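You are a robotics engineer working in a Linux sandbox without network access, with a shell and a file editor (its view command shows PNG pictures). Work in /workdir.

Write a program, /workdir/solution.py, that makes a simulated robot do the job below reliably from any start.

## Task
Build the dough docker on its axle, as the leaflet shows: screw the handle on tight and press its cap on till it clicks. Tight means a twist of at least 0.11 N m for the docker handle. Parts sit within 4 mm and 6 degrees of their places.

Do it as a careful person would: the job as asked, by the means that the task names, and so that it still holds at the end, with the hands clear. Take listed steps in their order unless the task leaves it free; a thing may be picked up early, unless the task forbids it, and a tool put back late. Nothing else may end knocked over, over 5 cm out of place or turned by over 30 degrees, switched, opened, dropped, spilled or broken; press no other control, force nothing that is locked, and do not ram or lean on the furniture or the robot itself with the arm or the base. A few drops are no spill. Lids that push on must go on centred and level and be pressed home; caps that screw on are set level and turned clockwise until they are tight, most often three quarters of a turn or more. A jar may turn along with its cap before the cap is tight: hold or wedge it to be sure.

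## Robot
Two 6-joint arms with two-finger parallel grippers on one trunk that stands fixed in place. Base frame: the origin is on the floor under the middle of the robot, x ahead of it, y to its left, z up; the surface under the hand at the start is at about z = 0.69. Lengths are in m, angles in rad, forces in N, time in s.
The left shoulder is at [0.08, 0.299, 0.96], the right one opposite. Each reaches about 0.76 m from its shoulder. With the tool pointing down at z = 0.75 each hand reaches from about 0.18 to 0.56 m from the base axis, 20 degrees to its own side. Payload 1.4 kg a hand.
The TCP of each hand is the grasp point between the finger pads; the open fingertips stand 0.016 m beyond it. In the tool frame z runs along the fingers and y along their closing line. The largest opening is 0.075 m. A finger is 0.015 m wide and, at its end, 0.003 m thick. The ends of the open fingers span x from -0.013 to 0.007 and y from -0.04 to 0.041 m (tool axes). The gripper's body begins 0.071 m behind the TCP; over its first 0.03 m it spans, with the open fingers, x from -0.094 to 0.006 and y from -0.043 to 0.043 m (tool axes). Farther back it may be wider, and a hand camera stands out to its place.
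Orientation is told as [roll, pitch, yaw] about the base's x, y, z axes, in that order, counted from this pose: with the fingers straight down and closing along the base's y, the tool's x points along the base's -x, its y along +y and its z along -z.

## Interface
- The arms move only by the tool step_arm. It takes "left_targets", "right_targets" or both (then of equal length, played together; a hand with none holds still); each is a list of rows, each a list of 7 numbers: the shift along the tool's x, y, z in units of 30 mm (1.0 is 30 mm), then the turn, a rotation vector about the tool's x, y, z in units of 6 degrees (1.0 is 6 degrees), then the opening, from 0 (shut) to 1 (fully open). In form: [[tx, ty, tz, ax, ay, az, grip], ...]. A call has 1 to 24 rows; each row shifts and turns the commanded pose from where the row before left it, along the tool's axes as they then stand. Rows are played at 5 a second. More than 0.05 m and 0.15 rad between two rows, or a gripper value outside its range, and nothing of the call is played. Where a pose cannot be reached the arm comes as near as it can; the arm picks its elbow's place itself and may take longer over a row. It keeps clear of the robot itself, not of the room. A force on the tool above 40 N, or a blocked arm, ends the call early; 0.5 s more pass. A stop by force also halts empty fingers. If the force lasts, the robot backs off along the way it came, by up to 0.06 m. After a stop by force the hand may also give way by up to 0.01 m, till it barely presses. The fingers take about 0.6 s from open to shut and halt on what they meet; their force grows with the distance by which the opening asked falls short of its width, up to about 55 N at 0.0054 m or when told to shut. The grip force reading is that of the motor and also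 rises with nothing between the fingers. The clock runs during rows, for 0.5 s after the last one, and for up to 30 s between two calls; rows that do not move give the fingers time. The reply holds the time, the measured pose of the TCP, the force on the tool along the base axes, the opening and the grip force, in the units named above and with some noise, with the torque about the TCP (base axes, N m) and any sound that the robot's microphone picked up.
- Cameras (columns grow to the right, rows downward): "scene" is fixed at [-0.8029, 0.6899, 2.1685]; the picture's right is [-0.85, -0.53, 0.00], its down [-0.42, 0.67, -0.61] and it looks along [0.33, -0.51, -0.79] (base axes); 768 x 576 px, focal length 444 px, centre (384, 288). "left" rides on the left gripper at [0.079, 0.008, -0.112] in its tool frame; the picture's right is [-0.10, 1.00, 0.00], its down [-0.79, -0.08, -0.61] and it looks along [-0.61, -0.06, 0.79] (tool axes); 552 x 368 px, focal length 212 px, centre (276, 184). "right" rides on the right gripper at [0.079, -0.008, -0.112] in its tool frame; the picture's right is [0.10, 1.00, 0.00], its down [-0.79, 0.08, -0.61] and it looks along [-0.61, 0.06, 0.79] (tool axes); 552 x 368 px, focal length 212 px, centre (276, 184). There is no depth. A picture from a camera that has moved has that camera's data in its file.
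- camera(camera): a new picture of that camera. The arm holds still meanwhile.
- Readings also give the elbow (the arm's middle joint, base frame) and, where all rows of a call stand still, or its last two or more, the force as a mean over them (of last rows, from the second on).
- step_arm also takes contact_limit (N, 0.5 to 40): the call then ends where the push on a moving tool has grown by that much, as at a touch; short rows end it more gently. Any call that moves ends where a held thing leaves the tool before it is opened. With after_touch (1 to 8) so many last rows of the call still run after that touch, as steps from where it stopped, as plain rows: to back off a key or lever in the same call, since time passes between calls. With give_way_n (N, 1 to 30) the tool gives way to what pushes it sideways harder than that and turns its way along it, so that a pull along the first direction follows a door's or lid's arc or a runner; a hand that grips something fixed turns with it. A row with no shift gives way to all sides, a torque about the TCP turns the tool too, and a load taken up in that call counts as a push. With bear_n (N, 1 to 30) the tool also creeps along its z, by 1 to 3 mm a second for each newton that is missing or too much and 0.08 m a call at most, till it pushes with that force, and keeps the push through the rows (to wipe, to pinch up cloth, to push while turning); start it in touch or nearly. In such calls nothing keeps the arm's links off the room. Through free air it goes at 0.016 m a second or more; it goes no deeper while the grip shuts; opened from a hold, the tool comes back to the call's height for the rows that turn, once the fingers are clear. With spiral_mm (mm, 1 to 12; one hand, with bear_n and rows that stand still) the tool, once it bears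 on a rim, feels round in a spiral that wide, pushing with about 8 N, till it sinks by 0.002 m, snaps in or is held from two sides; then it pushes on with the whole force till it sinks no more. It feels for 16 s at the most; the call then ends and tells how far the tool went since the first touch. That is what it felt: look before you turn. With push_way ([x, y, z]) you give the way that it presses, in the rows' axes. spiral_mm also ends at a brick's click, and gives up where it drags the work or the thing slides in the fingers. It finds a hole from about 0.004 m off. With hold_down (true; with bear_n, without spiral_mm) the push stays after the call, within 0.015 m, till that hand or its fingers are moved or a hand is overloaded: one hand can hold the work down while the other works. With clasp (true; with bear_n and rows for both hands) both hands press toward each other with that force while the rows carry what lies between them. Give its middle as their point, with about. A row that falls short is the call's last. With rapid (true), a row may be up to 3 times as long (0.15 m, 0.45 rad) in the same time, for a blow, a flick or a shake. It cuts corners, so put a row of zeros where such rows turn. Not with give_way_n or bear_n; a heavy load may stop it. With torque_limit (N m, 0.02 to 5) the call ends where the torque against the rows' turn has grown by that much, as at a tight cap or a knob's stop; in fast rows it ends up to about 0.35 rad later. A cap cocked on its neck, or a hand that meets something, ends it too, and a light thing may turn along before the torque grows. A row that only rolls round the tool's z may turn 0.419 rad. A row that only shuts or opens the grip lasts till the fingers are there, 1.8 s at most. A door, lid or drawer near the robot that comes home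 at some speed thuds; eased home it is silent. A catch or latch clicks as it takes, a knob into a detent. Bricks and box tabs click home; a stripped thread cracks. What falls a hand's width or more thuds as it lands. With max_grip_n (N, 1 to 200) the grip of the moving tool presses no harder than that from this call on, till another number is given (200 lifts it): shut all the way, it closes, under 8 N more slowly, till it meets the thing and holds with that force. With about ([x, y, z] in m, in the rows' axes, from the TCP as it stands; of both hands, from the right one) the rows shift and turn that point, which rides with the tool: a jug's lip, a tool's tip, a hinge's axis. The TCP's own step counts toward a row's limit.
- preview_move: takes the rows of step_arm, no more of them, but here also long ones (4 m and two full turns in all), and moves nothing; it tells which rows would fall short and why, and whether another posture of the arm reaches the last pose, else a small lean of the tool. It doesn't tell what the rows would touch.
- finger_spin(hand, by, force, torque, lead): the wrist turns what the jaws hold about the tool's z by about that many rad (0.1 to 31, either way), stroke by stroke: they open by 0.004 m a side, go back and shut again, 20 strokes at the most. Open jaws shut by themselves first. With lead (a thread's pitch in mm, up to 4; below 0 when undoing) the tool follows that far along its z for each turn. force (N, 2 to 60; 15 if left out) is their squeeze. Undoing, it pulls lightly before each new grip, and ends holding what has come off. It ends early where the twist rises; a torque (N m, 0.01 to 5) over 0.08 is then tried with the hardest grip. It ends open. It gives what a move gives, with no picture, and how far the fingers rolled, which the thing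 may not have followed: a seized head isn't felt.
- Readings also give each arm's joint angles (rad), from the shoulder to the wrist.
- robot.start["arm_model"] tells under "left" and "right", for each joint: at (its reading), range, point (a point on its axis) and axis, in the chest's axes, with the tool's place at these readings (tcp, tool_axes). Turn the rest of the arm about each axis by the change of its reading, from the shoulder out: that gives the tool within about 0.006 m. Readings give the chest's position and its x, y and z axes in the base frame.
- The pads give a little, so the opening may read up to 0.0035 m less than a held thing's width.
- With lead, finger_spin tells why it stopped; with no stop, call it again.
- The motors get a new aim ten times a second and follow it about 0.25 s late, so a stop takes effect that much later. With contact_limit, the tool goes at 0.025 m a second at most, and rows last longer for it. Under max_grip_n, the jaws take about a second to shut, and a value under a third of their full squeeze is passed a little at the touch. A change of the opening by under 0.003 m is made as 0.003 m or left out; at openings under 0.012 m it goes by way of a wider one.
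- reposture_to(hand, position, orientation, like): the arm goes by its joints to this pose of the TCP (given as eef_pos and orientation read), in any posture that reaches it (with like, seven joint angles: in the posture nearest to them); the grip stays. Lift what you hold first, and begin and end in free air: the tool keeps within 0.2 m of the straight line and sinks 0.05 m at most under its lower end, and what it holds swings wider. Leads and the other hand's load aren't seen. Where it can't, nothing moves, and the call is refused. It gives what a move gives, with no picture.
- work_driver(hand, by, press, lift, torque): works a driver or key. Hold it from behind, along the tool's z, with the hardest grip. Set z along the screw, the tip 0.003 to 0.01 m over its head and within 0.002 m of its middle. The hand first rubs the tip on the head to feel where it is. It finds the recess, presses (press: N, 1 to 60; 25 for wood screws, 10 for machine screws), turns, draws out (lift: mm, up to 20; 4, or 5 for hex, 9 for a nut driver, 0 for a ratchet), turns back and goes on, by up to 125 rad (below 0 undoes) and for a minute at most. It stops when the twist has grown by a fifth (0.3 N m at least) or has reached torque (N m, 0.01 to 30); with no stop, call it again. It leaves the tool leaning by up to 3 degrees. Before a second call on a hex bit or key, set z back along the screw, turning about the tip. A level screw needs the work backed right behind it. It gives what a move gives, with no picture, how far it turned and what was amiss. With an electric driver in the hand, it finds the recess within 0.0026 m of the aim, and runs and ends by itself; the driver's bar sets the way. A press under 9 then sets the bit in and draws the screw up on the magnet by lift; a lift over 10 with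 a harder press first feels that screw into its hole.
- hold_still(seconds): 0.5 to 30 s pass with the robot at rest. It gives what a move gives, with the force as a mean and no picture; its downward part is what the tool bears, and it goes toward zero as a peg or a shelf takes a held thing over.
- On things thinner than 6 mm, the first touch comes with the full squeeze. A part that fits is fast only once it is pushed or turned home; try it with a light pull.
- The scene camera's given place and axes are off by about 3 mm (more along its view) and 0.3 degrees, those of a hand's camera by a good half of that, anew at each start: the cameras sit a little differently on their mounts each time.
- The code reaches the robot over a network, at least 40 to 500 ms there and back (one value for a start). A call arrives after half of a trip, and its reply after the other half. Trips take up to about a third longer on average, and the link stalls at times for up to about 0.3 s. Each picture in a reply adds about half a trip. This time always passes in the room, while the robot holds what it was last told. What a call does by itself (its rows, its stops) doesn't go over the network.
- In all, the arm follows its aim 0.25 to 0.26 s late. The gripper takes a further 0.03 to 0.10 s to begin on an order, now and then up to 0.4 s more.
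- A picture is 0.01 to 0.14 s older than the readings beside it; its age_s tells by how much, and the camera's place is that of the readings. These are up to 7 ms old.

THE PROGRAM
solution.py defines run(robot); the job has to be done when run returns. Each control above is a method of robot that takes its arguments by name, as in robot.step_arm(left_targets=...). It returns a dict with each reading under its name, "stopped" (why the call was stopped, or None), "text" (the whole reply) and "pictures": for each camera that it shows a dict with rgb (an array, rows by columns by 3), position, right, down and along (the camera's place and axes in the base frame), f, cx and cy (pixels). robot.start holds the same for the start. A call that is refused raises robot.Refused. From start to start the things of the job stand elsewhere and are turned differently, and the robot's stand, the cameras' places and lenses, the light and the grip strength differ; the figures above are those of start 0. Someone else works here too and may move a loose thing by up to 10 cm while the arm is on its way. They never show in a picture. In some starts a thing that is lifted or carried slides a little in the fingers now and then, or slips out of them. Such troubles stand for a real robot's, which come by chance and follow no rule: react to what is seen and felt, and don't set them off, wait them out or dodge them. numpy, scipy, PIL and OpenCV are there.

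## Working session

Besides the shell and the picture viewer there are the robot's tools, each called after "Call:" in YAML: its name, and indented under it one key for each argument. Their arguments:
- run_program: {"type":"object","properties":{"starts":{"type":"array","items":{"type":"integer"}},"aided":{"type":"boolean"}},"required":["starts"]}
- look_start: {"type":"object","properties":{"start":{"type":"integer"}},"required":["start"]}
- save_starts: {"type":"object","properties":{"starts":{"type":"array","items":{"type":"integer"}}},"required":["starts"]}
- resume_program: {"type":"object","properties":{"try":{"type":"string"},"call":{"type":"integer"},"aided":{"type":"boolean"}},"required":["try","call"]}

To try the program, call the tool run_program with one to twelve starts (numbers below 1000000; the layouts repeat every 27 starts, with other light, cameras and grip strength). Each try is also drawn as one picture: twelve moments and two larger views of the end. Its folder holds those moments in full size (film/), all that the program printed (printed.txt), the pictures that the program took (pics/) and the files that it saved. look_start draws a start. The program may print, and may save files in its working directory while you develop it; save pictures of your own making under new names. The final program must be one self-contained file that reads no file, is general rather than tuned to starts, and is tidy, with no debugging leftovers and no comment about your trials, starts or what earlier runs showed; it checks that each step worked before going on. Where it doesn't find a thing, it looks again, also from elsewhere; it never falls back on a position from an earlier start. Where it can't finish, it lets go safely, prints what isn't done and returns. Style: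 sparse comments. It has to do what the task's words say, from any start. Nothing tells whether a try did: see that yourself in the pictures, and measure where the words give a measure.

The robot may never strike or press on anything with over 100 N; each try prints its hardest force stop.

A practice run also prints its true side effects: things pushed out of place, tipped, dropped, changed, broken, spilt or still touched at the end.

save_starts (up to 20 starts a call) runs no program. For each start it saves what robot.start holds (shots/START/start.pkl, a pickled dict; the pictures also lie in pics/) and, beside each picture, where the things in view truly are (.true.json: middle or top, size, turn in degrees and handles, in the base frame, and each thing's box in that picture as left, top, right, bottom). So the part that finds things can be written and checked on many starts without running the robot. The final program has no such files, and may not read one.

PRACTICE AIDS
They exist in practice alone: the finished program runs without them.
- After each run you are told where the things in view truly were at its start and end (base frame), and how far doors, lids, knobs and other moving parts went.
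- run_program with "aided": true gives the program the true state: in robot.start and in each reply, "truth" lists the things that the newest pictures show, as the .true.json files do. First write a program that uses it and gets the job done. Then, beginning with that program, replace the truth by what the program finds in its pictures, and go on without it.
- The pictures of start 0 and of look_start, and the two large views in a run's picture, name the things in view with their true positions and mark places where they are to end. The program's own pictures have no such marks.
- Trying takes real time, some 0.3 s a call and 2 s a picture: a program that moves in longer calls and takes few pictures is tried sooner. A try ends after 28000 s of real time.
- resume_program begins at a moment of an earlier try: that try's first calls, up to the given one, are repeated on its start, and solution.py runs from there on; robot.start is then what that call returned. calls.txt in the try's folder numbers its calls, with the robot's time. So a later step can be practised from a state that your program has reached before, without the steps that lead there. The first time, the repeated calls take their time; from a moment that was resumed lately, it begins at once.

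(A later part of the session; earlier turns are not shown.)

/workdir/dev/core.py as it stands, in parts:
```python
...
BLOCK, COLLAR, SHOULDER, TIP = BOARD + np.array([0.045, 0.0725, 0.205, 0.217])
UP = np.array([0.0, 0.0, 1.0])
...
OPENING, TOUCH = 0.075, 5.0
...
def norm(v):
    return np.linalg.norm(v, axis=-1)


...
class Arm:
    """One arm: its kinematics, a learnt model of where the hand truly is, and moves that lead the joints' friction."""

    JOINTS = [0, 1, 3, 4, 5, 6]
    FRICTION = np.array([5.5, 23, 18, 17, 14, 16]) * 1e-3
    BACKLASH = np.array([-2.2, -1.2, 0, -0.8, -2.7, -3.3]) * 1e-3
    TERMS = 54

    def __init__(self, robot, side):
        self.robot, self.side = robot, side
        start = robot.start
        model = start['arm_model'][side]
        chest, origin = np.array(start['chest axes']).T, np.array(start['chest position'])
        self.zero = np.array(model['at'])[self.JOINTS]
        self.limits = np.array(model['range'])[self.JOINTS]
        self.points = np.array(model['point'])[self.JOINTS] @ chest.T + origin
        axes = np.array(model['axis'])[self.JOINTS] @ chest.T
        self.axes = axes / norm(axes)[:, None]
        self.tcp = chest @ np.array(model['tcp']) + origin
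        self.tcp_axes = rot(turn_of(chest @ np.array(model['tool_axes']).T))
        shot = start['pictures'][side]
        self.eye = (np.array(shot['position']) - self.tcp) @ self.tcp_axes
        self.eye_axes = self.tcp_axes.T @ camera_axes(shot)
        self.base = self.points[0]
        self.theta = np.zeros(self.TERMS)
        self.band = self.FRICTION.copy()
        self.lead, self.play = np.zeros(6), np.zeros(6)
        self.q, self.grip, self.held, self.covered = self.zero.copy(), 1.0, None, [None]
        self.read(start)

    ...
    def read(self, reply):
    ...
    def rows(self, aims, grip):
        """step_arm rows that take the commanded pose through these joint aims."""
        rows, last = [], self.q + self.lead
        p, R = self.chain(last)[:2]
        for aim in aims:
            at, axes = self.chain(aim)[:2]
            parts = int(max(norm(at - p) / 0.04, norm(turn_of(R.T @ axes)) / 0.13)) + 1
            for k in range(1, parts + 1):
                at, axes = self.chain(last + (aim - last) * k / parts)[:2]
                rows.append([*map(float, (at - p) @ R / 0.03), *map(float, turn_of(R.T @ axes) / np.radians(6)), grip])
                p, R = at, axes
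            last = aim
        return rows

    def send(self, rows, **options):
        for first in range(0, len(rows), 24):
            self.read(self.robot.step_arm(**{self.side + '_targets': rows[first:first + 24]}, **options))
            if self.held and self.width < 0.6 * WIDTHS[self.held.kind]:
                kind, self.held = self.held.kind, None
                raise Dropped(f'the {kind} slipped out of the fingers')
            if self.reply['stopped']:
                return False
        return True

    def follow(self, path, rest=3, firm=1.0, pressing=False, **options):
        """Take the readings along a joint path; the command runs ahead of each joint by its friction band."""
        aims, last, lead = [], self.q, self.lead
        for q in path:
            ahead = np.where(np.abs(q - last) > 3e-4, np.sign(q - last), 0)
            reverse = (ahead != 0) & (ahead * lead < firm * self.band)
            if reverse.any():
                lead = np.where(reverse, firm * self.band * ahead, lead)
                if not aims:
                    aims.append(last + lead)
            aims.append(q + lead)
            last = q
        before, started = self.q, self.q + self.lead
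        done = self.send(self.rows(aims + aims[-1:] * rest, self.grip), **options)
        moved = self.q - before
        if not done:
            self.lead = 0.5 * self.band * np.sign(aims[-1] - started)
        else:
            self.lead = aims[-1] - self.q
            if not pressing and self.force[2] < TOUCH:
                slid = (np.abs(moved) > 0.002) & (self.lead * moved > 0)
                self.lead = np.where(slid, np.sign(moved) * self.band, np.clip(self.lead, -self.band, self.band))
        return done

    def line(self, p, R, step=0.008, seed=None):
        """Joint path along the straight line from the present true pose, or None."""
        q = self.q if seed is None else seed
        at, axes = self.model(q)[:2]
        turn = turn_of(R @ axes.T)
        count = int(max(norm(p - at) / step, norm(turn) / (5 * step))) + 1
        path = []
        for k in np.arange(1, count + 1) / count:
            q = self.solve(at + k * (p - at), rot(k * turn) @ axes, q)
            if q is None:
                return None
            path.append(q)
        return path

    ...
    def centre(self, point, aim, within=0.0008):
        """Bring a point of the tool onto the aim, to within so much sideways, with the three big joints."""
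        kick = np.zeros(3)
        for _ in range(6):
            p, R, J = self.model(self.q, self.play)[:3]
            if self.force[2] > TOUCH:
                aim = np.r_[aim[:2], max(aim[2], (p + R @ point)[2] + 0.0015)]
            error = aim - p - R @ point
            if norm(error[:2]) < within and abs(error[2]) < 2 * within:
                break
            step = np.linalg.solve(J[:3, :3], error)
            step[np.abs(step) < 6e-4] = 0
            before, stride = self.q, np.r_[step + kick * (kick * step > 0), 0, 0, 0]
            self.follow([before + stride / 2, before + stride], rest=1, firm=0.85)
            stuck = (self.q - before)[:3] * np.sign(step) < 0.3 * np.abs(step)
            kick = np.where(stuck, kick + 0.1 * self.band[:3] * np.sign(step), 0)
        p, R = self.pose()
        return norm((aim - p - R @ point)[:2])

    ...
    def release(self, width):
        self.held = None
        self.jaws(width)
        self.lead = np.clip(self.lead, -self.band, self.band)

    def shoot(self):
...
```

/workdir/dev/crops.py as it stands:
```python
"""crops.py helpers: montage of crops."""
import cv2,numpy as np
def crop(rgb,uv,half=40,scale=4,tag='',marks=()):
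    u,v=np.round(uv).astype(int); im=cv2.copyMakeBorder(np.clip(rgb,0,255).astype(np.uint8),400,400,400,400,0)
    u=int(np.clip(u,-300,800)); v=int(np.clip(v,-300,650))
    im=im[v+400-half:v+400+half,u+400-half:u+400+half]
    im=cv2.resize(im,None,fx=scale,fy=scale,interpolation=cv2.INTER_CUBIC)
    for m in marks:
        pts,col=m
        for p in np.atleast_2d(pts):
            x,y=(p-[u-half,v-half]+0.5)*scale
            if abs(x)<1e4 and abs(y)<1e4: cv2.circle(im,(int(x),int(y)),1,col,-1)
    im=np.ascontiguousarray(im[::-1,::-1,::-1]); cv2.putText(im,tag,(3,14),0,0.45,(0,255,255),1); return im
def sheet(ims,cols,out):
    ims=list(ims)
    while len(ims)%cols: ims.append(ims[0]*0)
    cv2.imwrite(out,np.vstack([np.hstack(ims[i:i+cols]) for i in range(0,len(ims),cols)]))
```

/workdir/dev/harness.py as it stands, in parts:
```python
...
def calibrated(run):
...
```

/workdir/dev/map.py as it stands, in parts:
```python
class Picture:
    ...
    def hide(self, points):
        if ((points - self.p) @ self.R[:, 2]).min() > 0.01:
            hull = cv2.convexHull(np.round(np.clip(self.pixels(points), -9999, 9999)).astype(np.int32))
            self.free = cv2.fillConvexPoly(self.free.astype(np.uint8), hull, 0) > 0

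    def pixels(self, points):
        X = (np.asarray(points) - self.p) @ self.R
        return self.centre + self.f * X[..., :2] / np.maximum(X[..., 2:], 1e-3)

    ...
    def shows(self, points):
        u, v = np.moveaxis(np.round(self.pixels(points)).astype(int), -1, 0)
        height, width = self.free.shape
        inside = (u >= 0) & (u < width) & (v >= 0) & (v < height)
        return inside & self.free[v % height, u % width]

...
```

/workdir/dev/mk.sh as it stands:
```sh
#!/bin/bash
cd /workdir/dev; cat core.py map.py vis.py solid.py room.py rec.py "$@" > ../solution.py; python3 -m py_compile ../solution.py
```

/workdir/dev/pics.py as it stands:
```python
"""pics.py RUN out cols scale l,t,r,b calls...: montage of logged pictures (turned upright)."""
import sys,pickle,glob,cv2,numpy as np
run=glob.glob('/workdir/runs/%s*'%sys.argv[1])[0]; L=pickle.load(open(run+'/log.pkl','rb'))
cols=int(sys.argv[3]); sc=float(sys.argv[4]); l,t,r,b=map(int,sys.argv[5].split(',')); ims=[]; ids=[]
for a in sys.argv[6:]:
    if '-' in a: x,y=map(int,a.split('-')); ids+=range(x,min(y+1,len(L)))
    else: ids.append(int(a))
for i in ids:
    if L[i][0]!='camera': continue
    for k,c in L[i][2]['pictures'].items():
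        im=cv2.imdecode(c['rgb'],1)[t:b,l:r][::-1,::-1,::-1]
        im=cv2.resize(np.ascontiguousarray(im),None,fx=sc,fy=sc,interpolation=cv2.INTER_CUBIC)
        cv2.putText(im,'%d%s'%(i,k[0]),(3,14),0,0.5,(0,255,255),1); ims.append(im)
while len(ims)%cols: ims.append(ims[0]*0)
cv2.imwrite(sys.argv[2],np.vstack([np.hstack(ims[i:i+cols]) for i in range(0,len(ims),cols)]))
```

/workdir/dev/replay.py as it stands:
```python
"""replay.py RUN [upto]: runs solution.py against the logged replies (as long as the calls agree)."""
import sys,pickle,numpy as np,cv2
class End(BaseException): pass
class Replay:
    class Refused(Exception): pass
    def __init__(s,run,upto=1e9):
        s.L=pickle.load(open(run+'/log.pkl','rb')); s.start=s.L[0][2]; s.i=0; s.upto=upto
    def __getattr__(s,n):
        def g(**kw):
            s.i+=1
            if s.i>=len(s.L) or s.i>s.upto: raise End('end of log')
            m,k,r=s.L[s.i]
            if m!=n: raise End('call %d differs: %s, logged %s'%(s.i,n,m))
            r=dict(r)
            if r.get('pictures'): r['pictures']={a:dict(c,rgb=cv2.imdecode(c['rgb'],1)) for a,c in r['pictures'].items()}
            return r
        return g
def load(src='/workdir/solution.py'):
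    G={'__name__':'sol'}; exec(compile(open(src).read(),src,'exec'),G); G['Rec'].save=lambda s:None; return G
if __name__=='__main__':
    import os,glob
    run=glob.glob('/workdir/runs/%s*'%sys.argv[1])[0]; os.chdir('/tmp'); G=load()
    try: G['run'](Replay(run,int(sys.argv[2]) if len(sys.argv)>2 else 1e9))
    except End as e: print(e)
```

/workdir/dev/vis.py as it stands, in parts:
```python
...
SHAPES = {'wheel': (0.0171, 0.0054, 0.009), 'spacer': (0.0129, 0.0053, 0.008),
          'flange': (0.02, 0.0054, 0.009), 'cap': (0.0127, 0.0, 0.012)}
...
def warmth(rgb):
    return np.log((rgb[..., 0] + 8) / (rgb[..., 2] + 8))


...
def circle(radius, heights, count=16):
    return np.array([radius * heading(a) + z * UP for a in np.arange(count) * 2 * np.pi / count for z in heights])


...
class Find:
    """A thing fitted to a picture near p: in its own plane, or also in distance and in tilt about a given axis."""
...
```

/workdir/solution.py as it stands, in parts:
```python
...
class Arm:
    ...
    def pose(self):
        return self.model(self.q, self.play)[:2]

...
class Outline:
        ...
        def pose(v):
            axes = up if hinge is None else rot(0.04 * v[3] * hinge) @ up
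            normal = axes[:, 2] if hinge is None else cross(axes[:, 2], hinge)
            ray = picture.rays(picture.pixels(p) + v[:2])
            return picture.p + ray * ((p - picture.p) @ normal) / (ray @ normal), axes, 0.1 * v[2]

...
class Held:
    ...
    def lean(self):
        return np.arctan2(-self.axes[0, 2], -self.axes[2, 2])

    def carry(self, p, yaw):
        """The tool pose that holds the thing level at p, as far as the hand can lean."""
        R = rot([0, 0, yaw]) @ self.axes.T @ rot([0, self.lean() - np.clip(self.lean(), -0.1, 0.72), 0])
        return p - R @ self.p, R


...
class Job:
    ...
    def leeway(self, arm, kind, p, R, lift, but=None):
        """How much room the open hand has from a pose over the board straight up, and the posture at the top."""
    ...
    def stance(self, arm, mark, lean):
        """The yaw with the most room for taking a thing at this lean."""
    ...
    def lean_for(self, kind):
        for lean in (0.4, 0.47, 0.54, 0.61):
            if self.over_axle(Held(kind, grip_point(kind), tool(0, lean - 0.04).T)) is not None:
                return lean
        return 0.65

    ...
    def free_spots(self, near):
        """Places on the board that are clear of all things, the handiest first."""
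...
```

```bash
cd /workdir; python3 - <<'E'
s=open('dev/core.py').read()
s=s.replace("FRICTION = np.array([5.5, 23, 18, 17, 14, 16]) * 1e-3","FRICTION = np.array([4.5, 22, 15, 17, 13, 15]) * 1e-3")
s=s.replace("        self.lead, self.play = np.zeros(6), np.zeros(6)\n","        self.aim, self.way, self.play = self.zero.copy(), np.zeros(6), np.zeros(6)\n")
s=s.replace("rows, last = [], self.q + self.lead","rows, last = [], self.aim")
s=s.replace('''            if self.held and self.width < 0.6''','''            if self.reply['stopped']:
                self.aim, self.way = self.q, np.zeros(6)
            if self.held and self.width < 0.6''')
a=s.index("    def follow(self"); b=s.index("    def line(self")
s=s[:a]+'''    def follow(self, path, rest=3, firm=1.0, pressing=False, **options):
        """Take the readings along a joint path; the command runs ahead of each joint by its friction band."""
        aims, last, lead = [], self.q, np.clip(self.aim - self.q, -self.band, self.band)
        for q in path:
            ahead = np.where(np.abs(q - last) > 3e-4, np.sign(q - last), 0)
            reverse = (ahead != 0) & (ahead * lead < firm * self.band)
            if not aims and reverse.any():
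                aims += [last + np.where(reverse, share * firm * self.band * ahead, lead) for share in (0.5, 1)]
            lead = np.where(reverse, firm * self.band * ahead, lead)
            aims.append(q + lead)
            last = q
        before, rows, self.aim = self.q, self.rows(aims + aims[-1:] * rest, self.grip), aims[-1]
        if not self.send(rows, **options):
            return False
        if pressing or self.force[2] > TOUCH:
            self.way = np.zeros(6)
        else:
            self.learn(self.q - before, np.sign(lead))
        return True

    def learn(self, moved, way):
        """A joint that has slid lies at the edge of its friction band, and one that has turned back shows its width."""
        slid = moved * way > 0.002
        change = 0.3 * (slid & (way == -self.way)) * ((self.aim - self.q) * way - self.band) / 2
        self.band = np.clip(self.band + change, 0.6 * self.FRICTION, 1.8 * self.FRICTION)
        self.aim = np.where(slid, self.q + way * self.band, self.aim)
        self.way = np.where(slid, way, self.way)

'''+s[b:]
s=s.replace("for _ in range(6):\n            p, R, J = self.model","for _ in range(9):\n            p, R, J = self.model")
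s=s.replace("            step[np.abs(step) < 6e-4] = 0\n","            step[np.abs(step) < 1.2 * within] = 0\n")
s=s.replace("self.follow([before + stride / 2, before + stride], rest=1, firm=0.85)","self.follow([before + stride / 2, before + stride], rest=1, firm=0.9)")
s=s.replace("kick + 0.1 * self.band[:3]","kick + 0.2 * self.band[:3]")
s=s.replace("        self.lead = np.clip(self.lead, -self.band, self.band)\n","")
open('dev/core.py','w').write(s)
E
grep -n "lead" dev/job.py dev/room.py; awk '/^\[475\] plan/{f=1} f' runs/015_start0/notes.txt | head -12 | cut -c1-160; python3 dev/pics.py 015_start0 /tmp/v122.png 2 1.3 0,0,552,368 486-492
```

```text
[475] plan spacer [ 0.5254 -0.1114  0.706 ] 0.0223 ('right', 0.5447, 0.4)
[479]    solid handle 0.5476 [ 4.9 -5.5]
[479]    target 0.6091 (np.True_, array([ 1.059 , -4.9139]))
[479] look right 2 1 2.9865
[480] down [ 0.0463 -3.0383 20.7194] [ 0.6 -0.5  0.6]
[484] down [-4.8597  1.39    4.8125] [-0.5  0.   1.9]
[488]    solid handle 0.4663 [3.7 0.4]
[488]    target 0.6657 (np.False_, array([-1.3795, -0.9375]))
[488] look right 1 1 1.65
[488] TROUBLE the spacer is not where it was
[492]    solid block 0.5069 [ 0.8 -1. ]
[492]    solid handle 0.4572 [ 1.3 -1.7]
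```

View /tmp/v122.png

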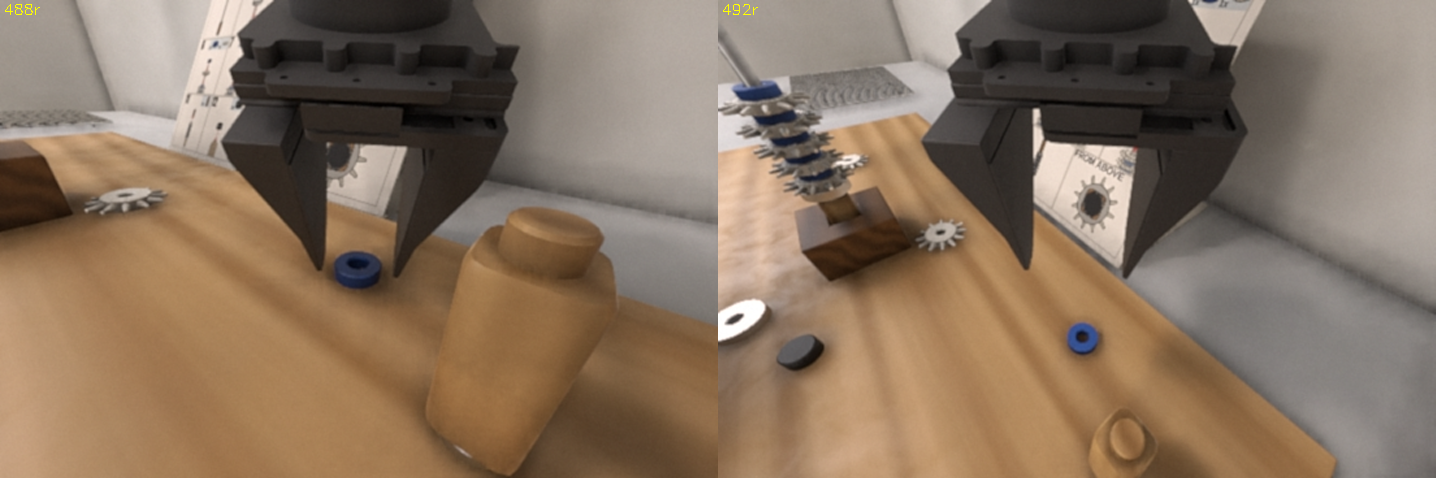

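```bash
cd /workdir; cat > /tmp/dbg2.py <<'E'
import sys; sys.path.insert(0,'/workdir/dev')
from replay import *
import os,glob,time
os.chdir('/tmp'); run=glob.glob('/workdir/runs/%s*'%sys.argv[1])[0]; G=load(run+'/solution.py'); np.set_printoptions(precision=3,suppress=True,linewidth=200)
F=G['Find']; old=F.plausible; W=G['warmth']
def pl(s,limit=0.78):
    r=old(s,limit)
    if limit>0.8 and s.misfit<5: print(s.kind,round(s.misfit,2),s.colour,s.ground,round(float(W(s.colour)),2),round(float(W(s.ground)),2),r)
    return r
F.plausible=pl
J=G['Job']
def put(s,arm):
    held=arm.held; lean=s.lean_for(held.kind); print('lean',lean,held.lean())
    sp=s.free_spots(arm.pose()[0]); print(len(sp))
    for spot in sp:
        p=spot+G['half'](held.kind)*G['UP']; yaw=np.arctan2(*(p-arm.base)[1::-1])
        gap,q=s.leeway(arm,held.kind,*held.carry(p,yaw),0.045)
        if gap>0: print(p,round(gap,3),s.stance(s.left,G['Mark'](held.kind,p,0),lean))
    raise End()
J.put=put
t=time.time()
try: G['run'](Replay(run))
except End as e: print(e)
print(time.time()-t)
E
python3 /tmp/dbg2.py 015_start0 > /tmp/o.txt; grep spacer /tmp/o.txt; awk '/^lean/{f=1} f' /tmp/o.txt | head -60; tail -1 /tmp/o.txt
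```

```text
spacer 0.64 [ 47.  73. 131.] [121.  95.  63.] -0.93 0.6 True
spacer 0.64 [ 47.  73. 131.] [121.  95.  63.] -0.93 0.6 True
spacer 0.75 [46. 61. 95.] [101.  79.  54.] -0.65 0.56 True
spacer 0.75 [46. 61. 95.] [101.  79.  54.] -0.65 0.56 True
spacer 0.6 [ 48.  76. 138.] [130. 104.  71.] -0.96 0.56 True
spacer 0.6 [ 48.  76. 138.] [130. 104.  71.] -0.96 0.56 True
spacer 0.72 [43. 59. 98.] [112.  89.  62.] -0.73 0.54 True
spacer 0.72 [43. 59. 98.] [112.  89.  62.] -0.73 0.54 True
42.16717553138733
```

```bash
tail -5 /tmp/o.txt; tail -5 /tmp/notes.txt | cut -c1-200; diff <(cut -c1-100 /tmp/notes.txt) <(cut -c1-100 /workdir/runs/015_start0/notes.txt) | head
```

```text
spacer 0.72 [43. 59. 98.] [112.  89.  62.] -0.73 0.54 True
spacer 0.72 [43. 59. 98.] [112.  89.  62.] -0.73 0.54 True
Not done: the hand falls short.
                                                                                                                                                                                                                                                                                                                                                                                                                                                                                                                                                                                                                                                                                                                                                                                                                                                                                                                                                                                                                                                                                                                                                                                                                                                                                                                                                                                                                                                                                                                                                                                                                           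                                                                                                                                                                                                                                                                                                                                                                                                                                                                                                                                                                                                                                                                                                                                                                                                                                                                                                                                                                         
42.16717553138733
[181]    target 0.7175 (np.True_, array([-0.1771,  1.6026]))
[181] look left 4 4 1.084
[182] centred [-0.8093  0.457   1.8159] [-2.9  2.5  1.3] TRUE ring d=[ 2.5 -1.7 -0. ] yaw -56.0 tilt 0
[183] shut 0.0381 [ 2.1372 -1.466   1.7308]
[183] TROUBLE the spacer was not gripped well
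12c12
< [11]    new cap [0.3386 0.0254 0.708 ] 0.5603
---
> [11]    new cap [0.3386 0.0254 0.708 ] 0.5604
32c32
< [37] locate block [0.411 0.138 0.747] 0.1725 [(0.28, -0.004, 0.002), (0.27, -0.005, 0.001), (0.38, -
---
> [37] locate block [0.411 0.138 0.747] 0.1724 [(0.28, -0.004, 0.002), (0.27, -0.005, 0.001), (0.38, -
34c34
< [37] locate handle [ 0.483 -0.186  0.737] 0.1345 [(0.38, 0.003, -0.003), (0.36, 0.002, -0.001), (0.4
```

```bash
cd /workdir; python3 - <<'E'
s=open('dev/replay.py').read()
a=s.index("        def g(**kw):"); b=s.index("            r=dict(r)")
s=s[:a]+'''        def kind(n,kw):
            if n!='step_arm': return n
            side='left' if 'left_targets' in kw else 'right'
            return side+('move' if np.abs(np.array(kw[side+'_targets'])[:,:6]).max()>0 else 'jaws')
        def g(**kw):
            want=kind(n,kw)
            if s.i+1>=len(s.L) or s.i>=s.upto: raise End('end of log')
            if want.endswith('move') and kind(*s.L[s.i+1][:2])!=want:
                s.extra=s.__dict__.get('extra',0)+1
                if s.extra>12: raise End('diverged at %d'%s.i)
                return [r for m,k,r in s.L[1:s.i+1] if m=='step_arm'][-1]
            s.extra=0; s.i+=1
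            while kind(*s.L[s.i][:2])!=want and kind(*s.L[s.i][:2]).endswith('move'): s.i+=1
            m,k,r=s.L[s.i]
            if kind(m,k)!=want: raise End('call %d differs: %s, logged %s'%(s.i,want,kind(m,k)))
'''+s[b:]
s=s.replace("s.upto=upto\n","s.upto=upto; s.extra=0\n")
open('dev/replay.py','w').write(s)
E
python3 /tmp/dbg2.py 015_start0 | cut -c1-200 > /tmp/o.txt; grep spacer /tmp/o.txt | uniq | tail -8; awk '/^lean/{f=1} f' /tmp/o.txt | head -60; tail -2 /tmp/o.txt
```

```text
spacer 0.6 [ 41.  68. 128.] [116.  91.  60.] -1.02 0.6 True
spacer 0.71 [35. 50. 90.] [99. 78. 51.] -0.82 0.6 True
spacer 0.63 [ 40.  65. 118.] [108.  84.  55.] -0.97 0.61 True
spacer 0.7 [41. 56. 93.] [99. 78. 51.] -0.72 0.6 True
spacer 0.6 [ 54.  80. 140.] [142. 104.  68.] -0.87 0.68 True
spacer 0.65 [47. 52. 73.] [121.  89.  60.] -0.39 0.64 False
spacer 0.53 [ 54.  79. 134.] [142. 104.  67.] -0.83 0.69 True
spacer 0.63 [49. 55. 78.] [122.  90.  60.] -0.41 0.65 True
lean 0.4 0.4008935512515379
314

92.17055130004883

92.17055130004883
```

```bash
cd /workdir; ls pics shots | head -50; ls runs/003_start0 runs/004_start0 runs/004_start0/pics | head -60; ls /tmp/*.png | head -150 | tr '\n' ' '
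```

```text
pics:

shots:
0
1
10
11
12
13
14
15
16
17
18
19
2
20
21
22
23
24
25
26
27
28
3
4
5
6
7
8
9
runs/003_start0:
calls.txt
film
film.png
pics
printed.txt
solution.py

runs/004_start0:
calls.txt
film
film.png
pics
printed.txt
solution.py

runs/004_start0/pics:
000_left.json
000_left.png
000_right.json
000_right.png
000_scene.json
000_scene.png
003_left.json
003_left.png
006_left.json
006_left.png
008_left.json
008_left.png
010_left.json
010_left.png
014_left.json
014_left.png
016_left.json
016_left.png
019_left.json
019_left.png
022_right.json
022_right.png
025_right.json
025_right.png
028_right.json
028_right.png
032_right.json
032_right.png
034_right.json
034_right.png
038_right.json
038_right.png
040_right.json
040_right.png
041_scene.json
041_scene.png
/tmp/v100.png /tmp/v101.png /tmp/v102.png /tmp/v103.png /tmp/v104.png /tmp/v105.png /tmp/v106.png /tmp/v107.png /tmp/v108.png /tmp/v109.png /tmp/v110.png /tmp/v111.png /tmp/v112.png /tmp/v113.png /tmp/v114.png /tmp/v115.png /tmp/v116.png /tmp/v117.png /tmp/v118.png /tmp/v119.png /tmp/v120.png /tmp/v121.png /tmp/v122.png /tmp/z1.png /tmp/z3.png /tmp/z4.png /tmp/z5.png /tmp/z6.png 
```

```bash
cd /workdir; cat > /tmp/leaf.py <<'E'
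import sys; sys.path.insert(0,'/workdir/dev')
from harness import *
arms,P=calibrated('015_start0')
# leaflet plane in block frame: 0.45*(z+0.045)-0.89*(x-0.225)=0
b=np.array([0.409,0.14,0.747]); ys=np.linspace(0.21,-0.21,1260); ss=np.linspace(0.3,0,900)
best=None
for x0 in (0.225,0.235,0.245):
  pass
x0=float(sys.argv[1])
G=np.stack(np.broadcast_arrays(b[0]+x0+0.45*ss[:,None],b[1]+ys[None],0.702+0.89*ss[:,None]),-1)
out=np.zeros(G.shape[:2]+(3,),np.float32); sc=np.zeros(G.shape[:2])
for p in P:
    if p.rgb is None: continue
    X=(G-p.p)@p.R; uv=p.pixels(G).astype(np.float32); ok=p.shows(G)&(X[...,2]>0.02)
    gy=np.gradient(uv,axis=0); gx=np.gradient(uv,axis=1); s=np.minimum(norm(gx),norm(gy))*ok
    # avoid the stack
    d=G-p.p; t=np.clip(((b-p.p)[:2]@np.moveaxis(d[...,:2],-1,0).reshape(2,-1)).reshape(s.shape)/(norm(d[...,:2])**2),0,1)
    s*=norm(p.p[:2]+d[...,:2]*t[...,None]-b[:2])>0.04
    im=cv2.remap(p.rgb,uv,None,cv2.INTER_CUBIC); m=s>sc*1.3; out[m]=im[m]; sc[m]=s[m]
cv2.imwrite('/tmp/v123.png',np.clip(out[...,::-1]*1.2,0,255))
E
python3 /tmp/leaf.py 0.235
```

```text
[ WARN:0@84.862] global loadsave.cpp:1063 imwrite_ Unsupported depth image for selected encoder is fallbacked to CV_8U.
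```

View /tmp/v123.png

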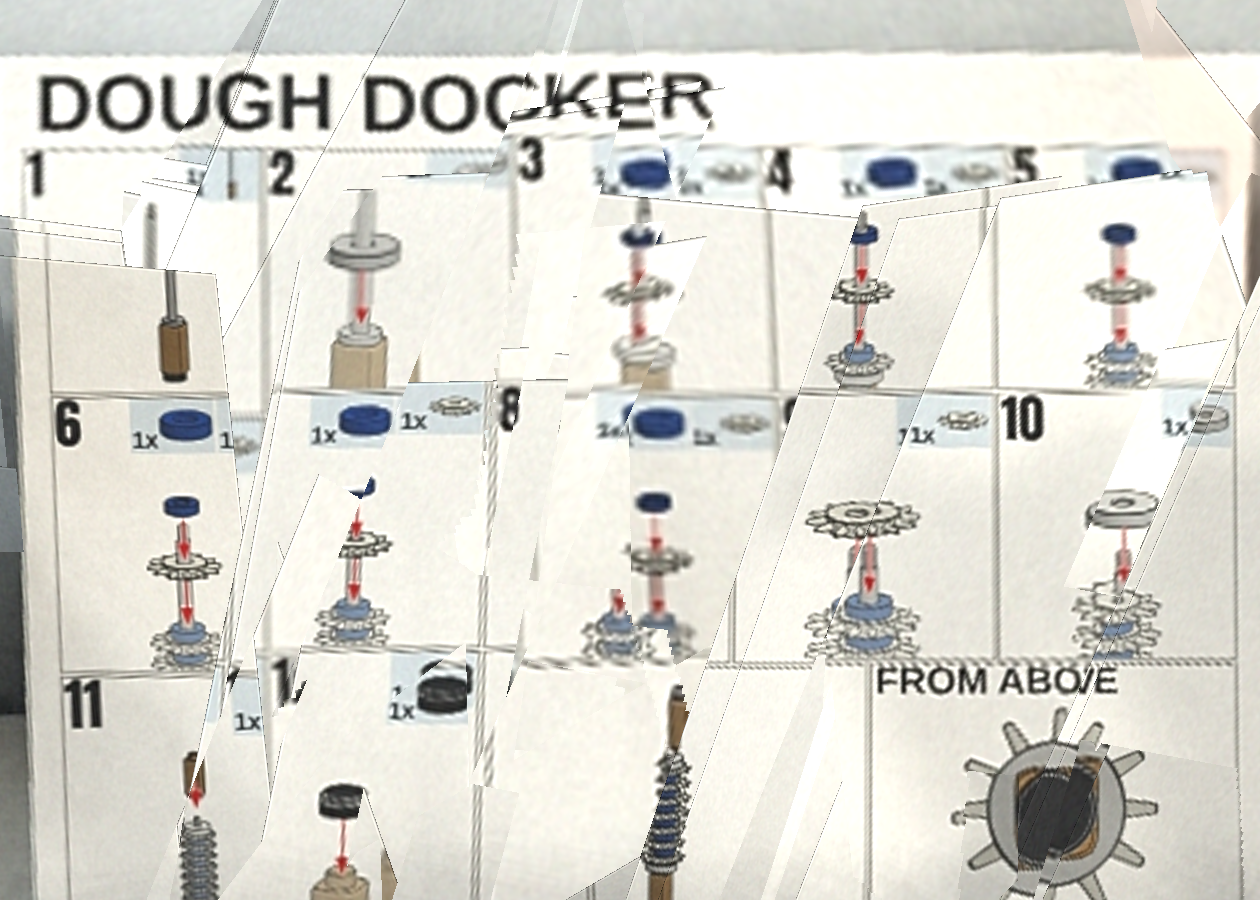

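```bash
cd /workdir; python3 dev/pics.py 015_start0 /tmp/v124.png 4 1.3 140,0,420,270 68 89 118 165 204 232 260 285 333 357 384 475
```

```text
(no output)
```

View /tmp/v124.png

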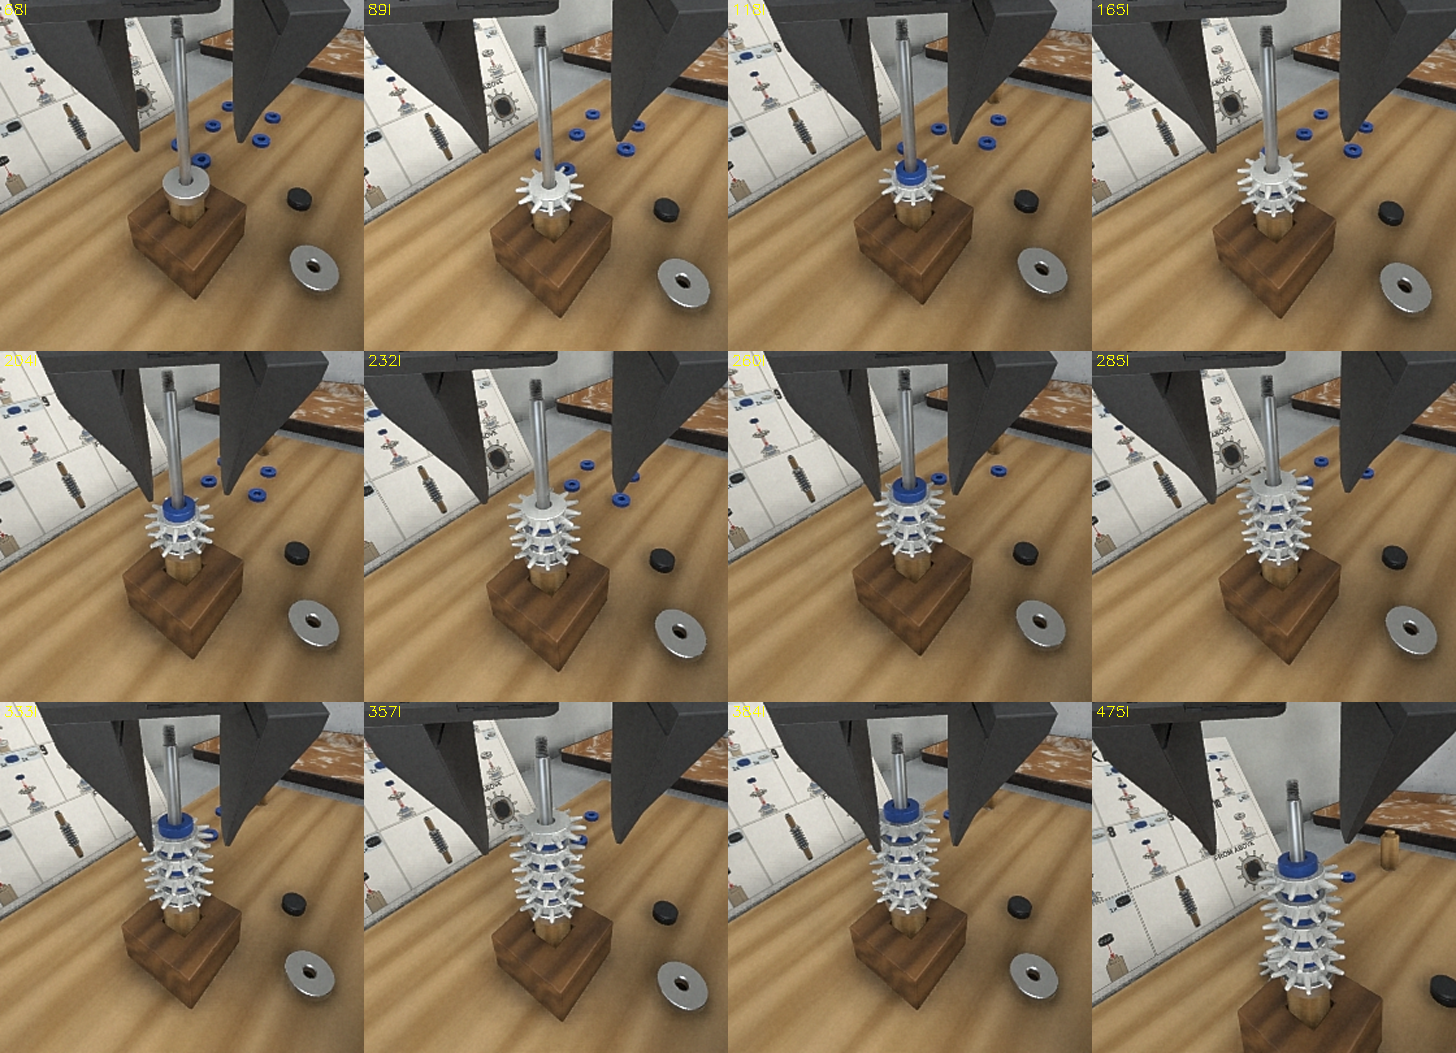

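```bash
cd /workdir; cat > /tmp/t5.py <<'E'
import sys; sys.path.insert(0,'/workdir/dev')
from harness import *
arms,P=calibrated('015_start0')
STACK = ['flange'] + ['wheel', 'spacer'] * 6 + ['wheel', 'flange']
ax=np.array([0.4095,0.1402,0]); tops=COLLAR+np.cumsum([SHAPES[k][2] for k in STACK])
for i,n in zip((68,89,118,165,204,232,260,285,333,357,384,475),(0,1,2,3,4,5,6,7,8,9,10,10)):
    p=[p for p in P if p.i==i][0]; free=p.free.copy(); out=[]
    for m in (n-1,n,n+1):
        if m<0: out.append('   -   '); continue
        p.free=free.copy(); p.__dict__.pop('edges',None); p.hide(ax+circle(0.0055,(tops[m],TIP)))
        f=Find(p,STACK[m],ax+(tops[m]-SHAPES[STACK[m]][2]/2)*UP,reach=0.003)
        out.append('%s %.2f d%.1f w%.2f'%(STACK[m],f.misfit,norm((f.p-ax)[:2])*1e3,warmth(f.colour)))
    print(i,' | '.join(out))
E
python3 /tmp/t5.py
```

```text
68    -    | flange 0.65 d0.1 w0.01 | wheel 0.95 d7.3 w0.00
89 flange 0.89 d8.4 w0.01 | wheel 0.52 d1.3 w0.01 | spacer 0.85 d5.5 w0.01
118 wheel 0.67 d1.5 w-0.80 | spacer 0.78 d1.7 w-1.03 | wheel 0.91 d4.6 w-0.46
165 spacer 0.90 d3.5 w0.01 | wheel 0.71 d1.4 w0.02 | spacer 0.83 d1.4 w0.01
204 wheel 0.78 d1.6 w-0.83 | spacer 0.79 d1.1 w-0.93 | wheel 0.91 d5.4 w-0.34
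232 spacer 0.87 d3.0 w0.01 | wheel 0.73 d0.9 w0.01 | spacer 0.85 d4.1 w0.00
260 wheel 0.76 d1.5 w-0.84 | spacer 0.82 d0.9 w-0.91 | wheel 0.90 d5.0 w0.00
285 spacer 0.89 d3.8 w0.01 | wheel 0.75 d0.8 w0.01 | spacer 0.90 d7.2 w0.05
333 wheel 0.73 d0.8 w-0.78 | spacer 0.78 d0.8 w-0.82 | wheel 0.90 d7.5 w-0.21
357 spacer 0.87 d3.7 w0.00 | wheel 0.79 d0.4 w0.01 | spacer 0.88 d6.9 w0.01
384 wheel 0.79 d1.3 w-0.82 | spacer 0.73 d1.1 w-0.83 | wheel 0.91 d10.2 w-0.10
475 wheel 0.77 d0.7 w-0.81 | spacer 0.80 d0.6 w-0.78 | wheel 0.92 d10.5 w-0.04
```

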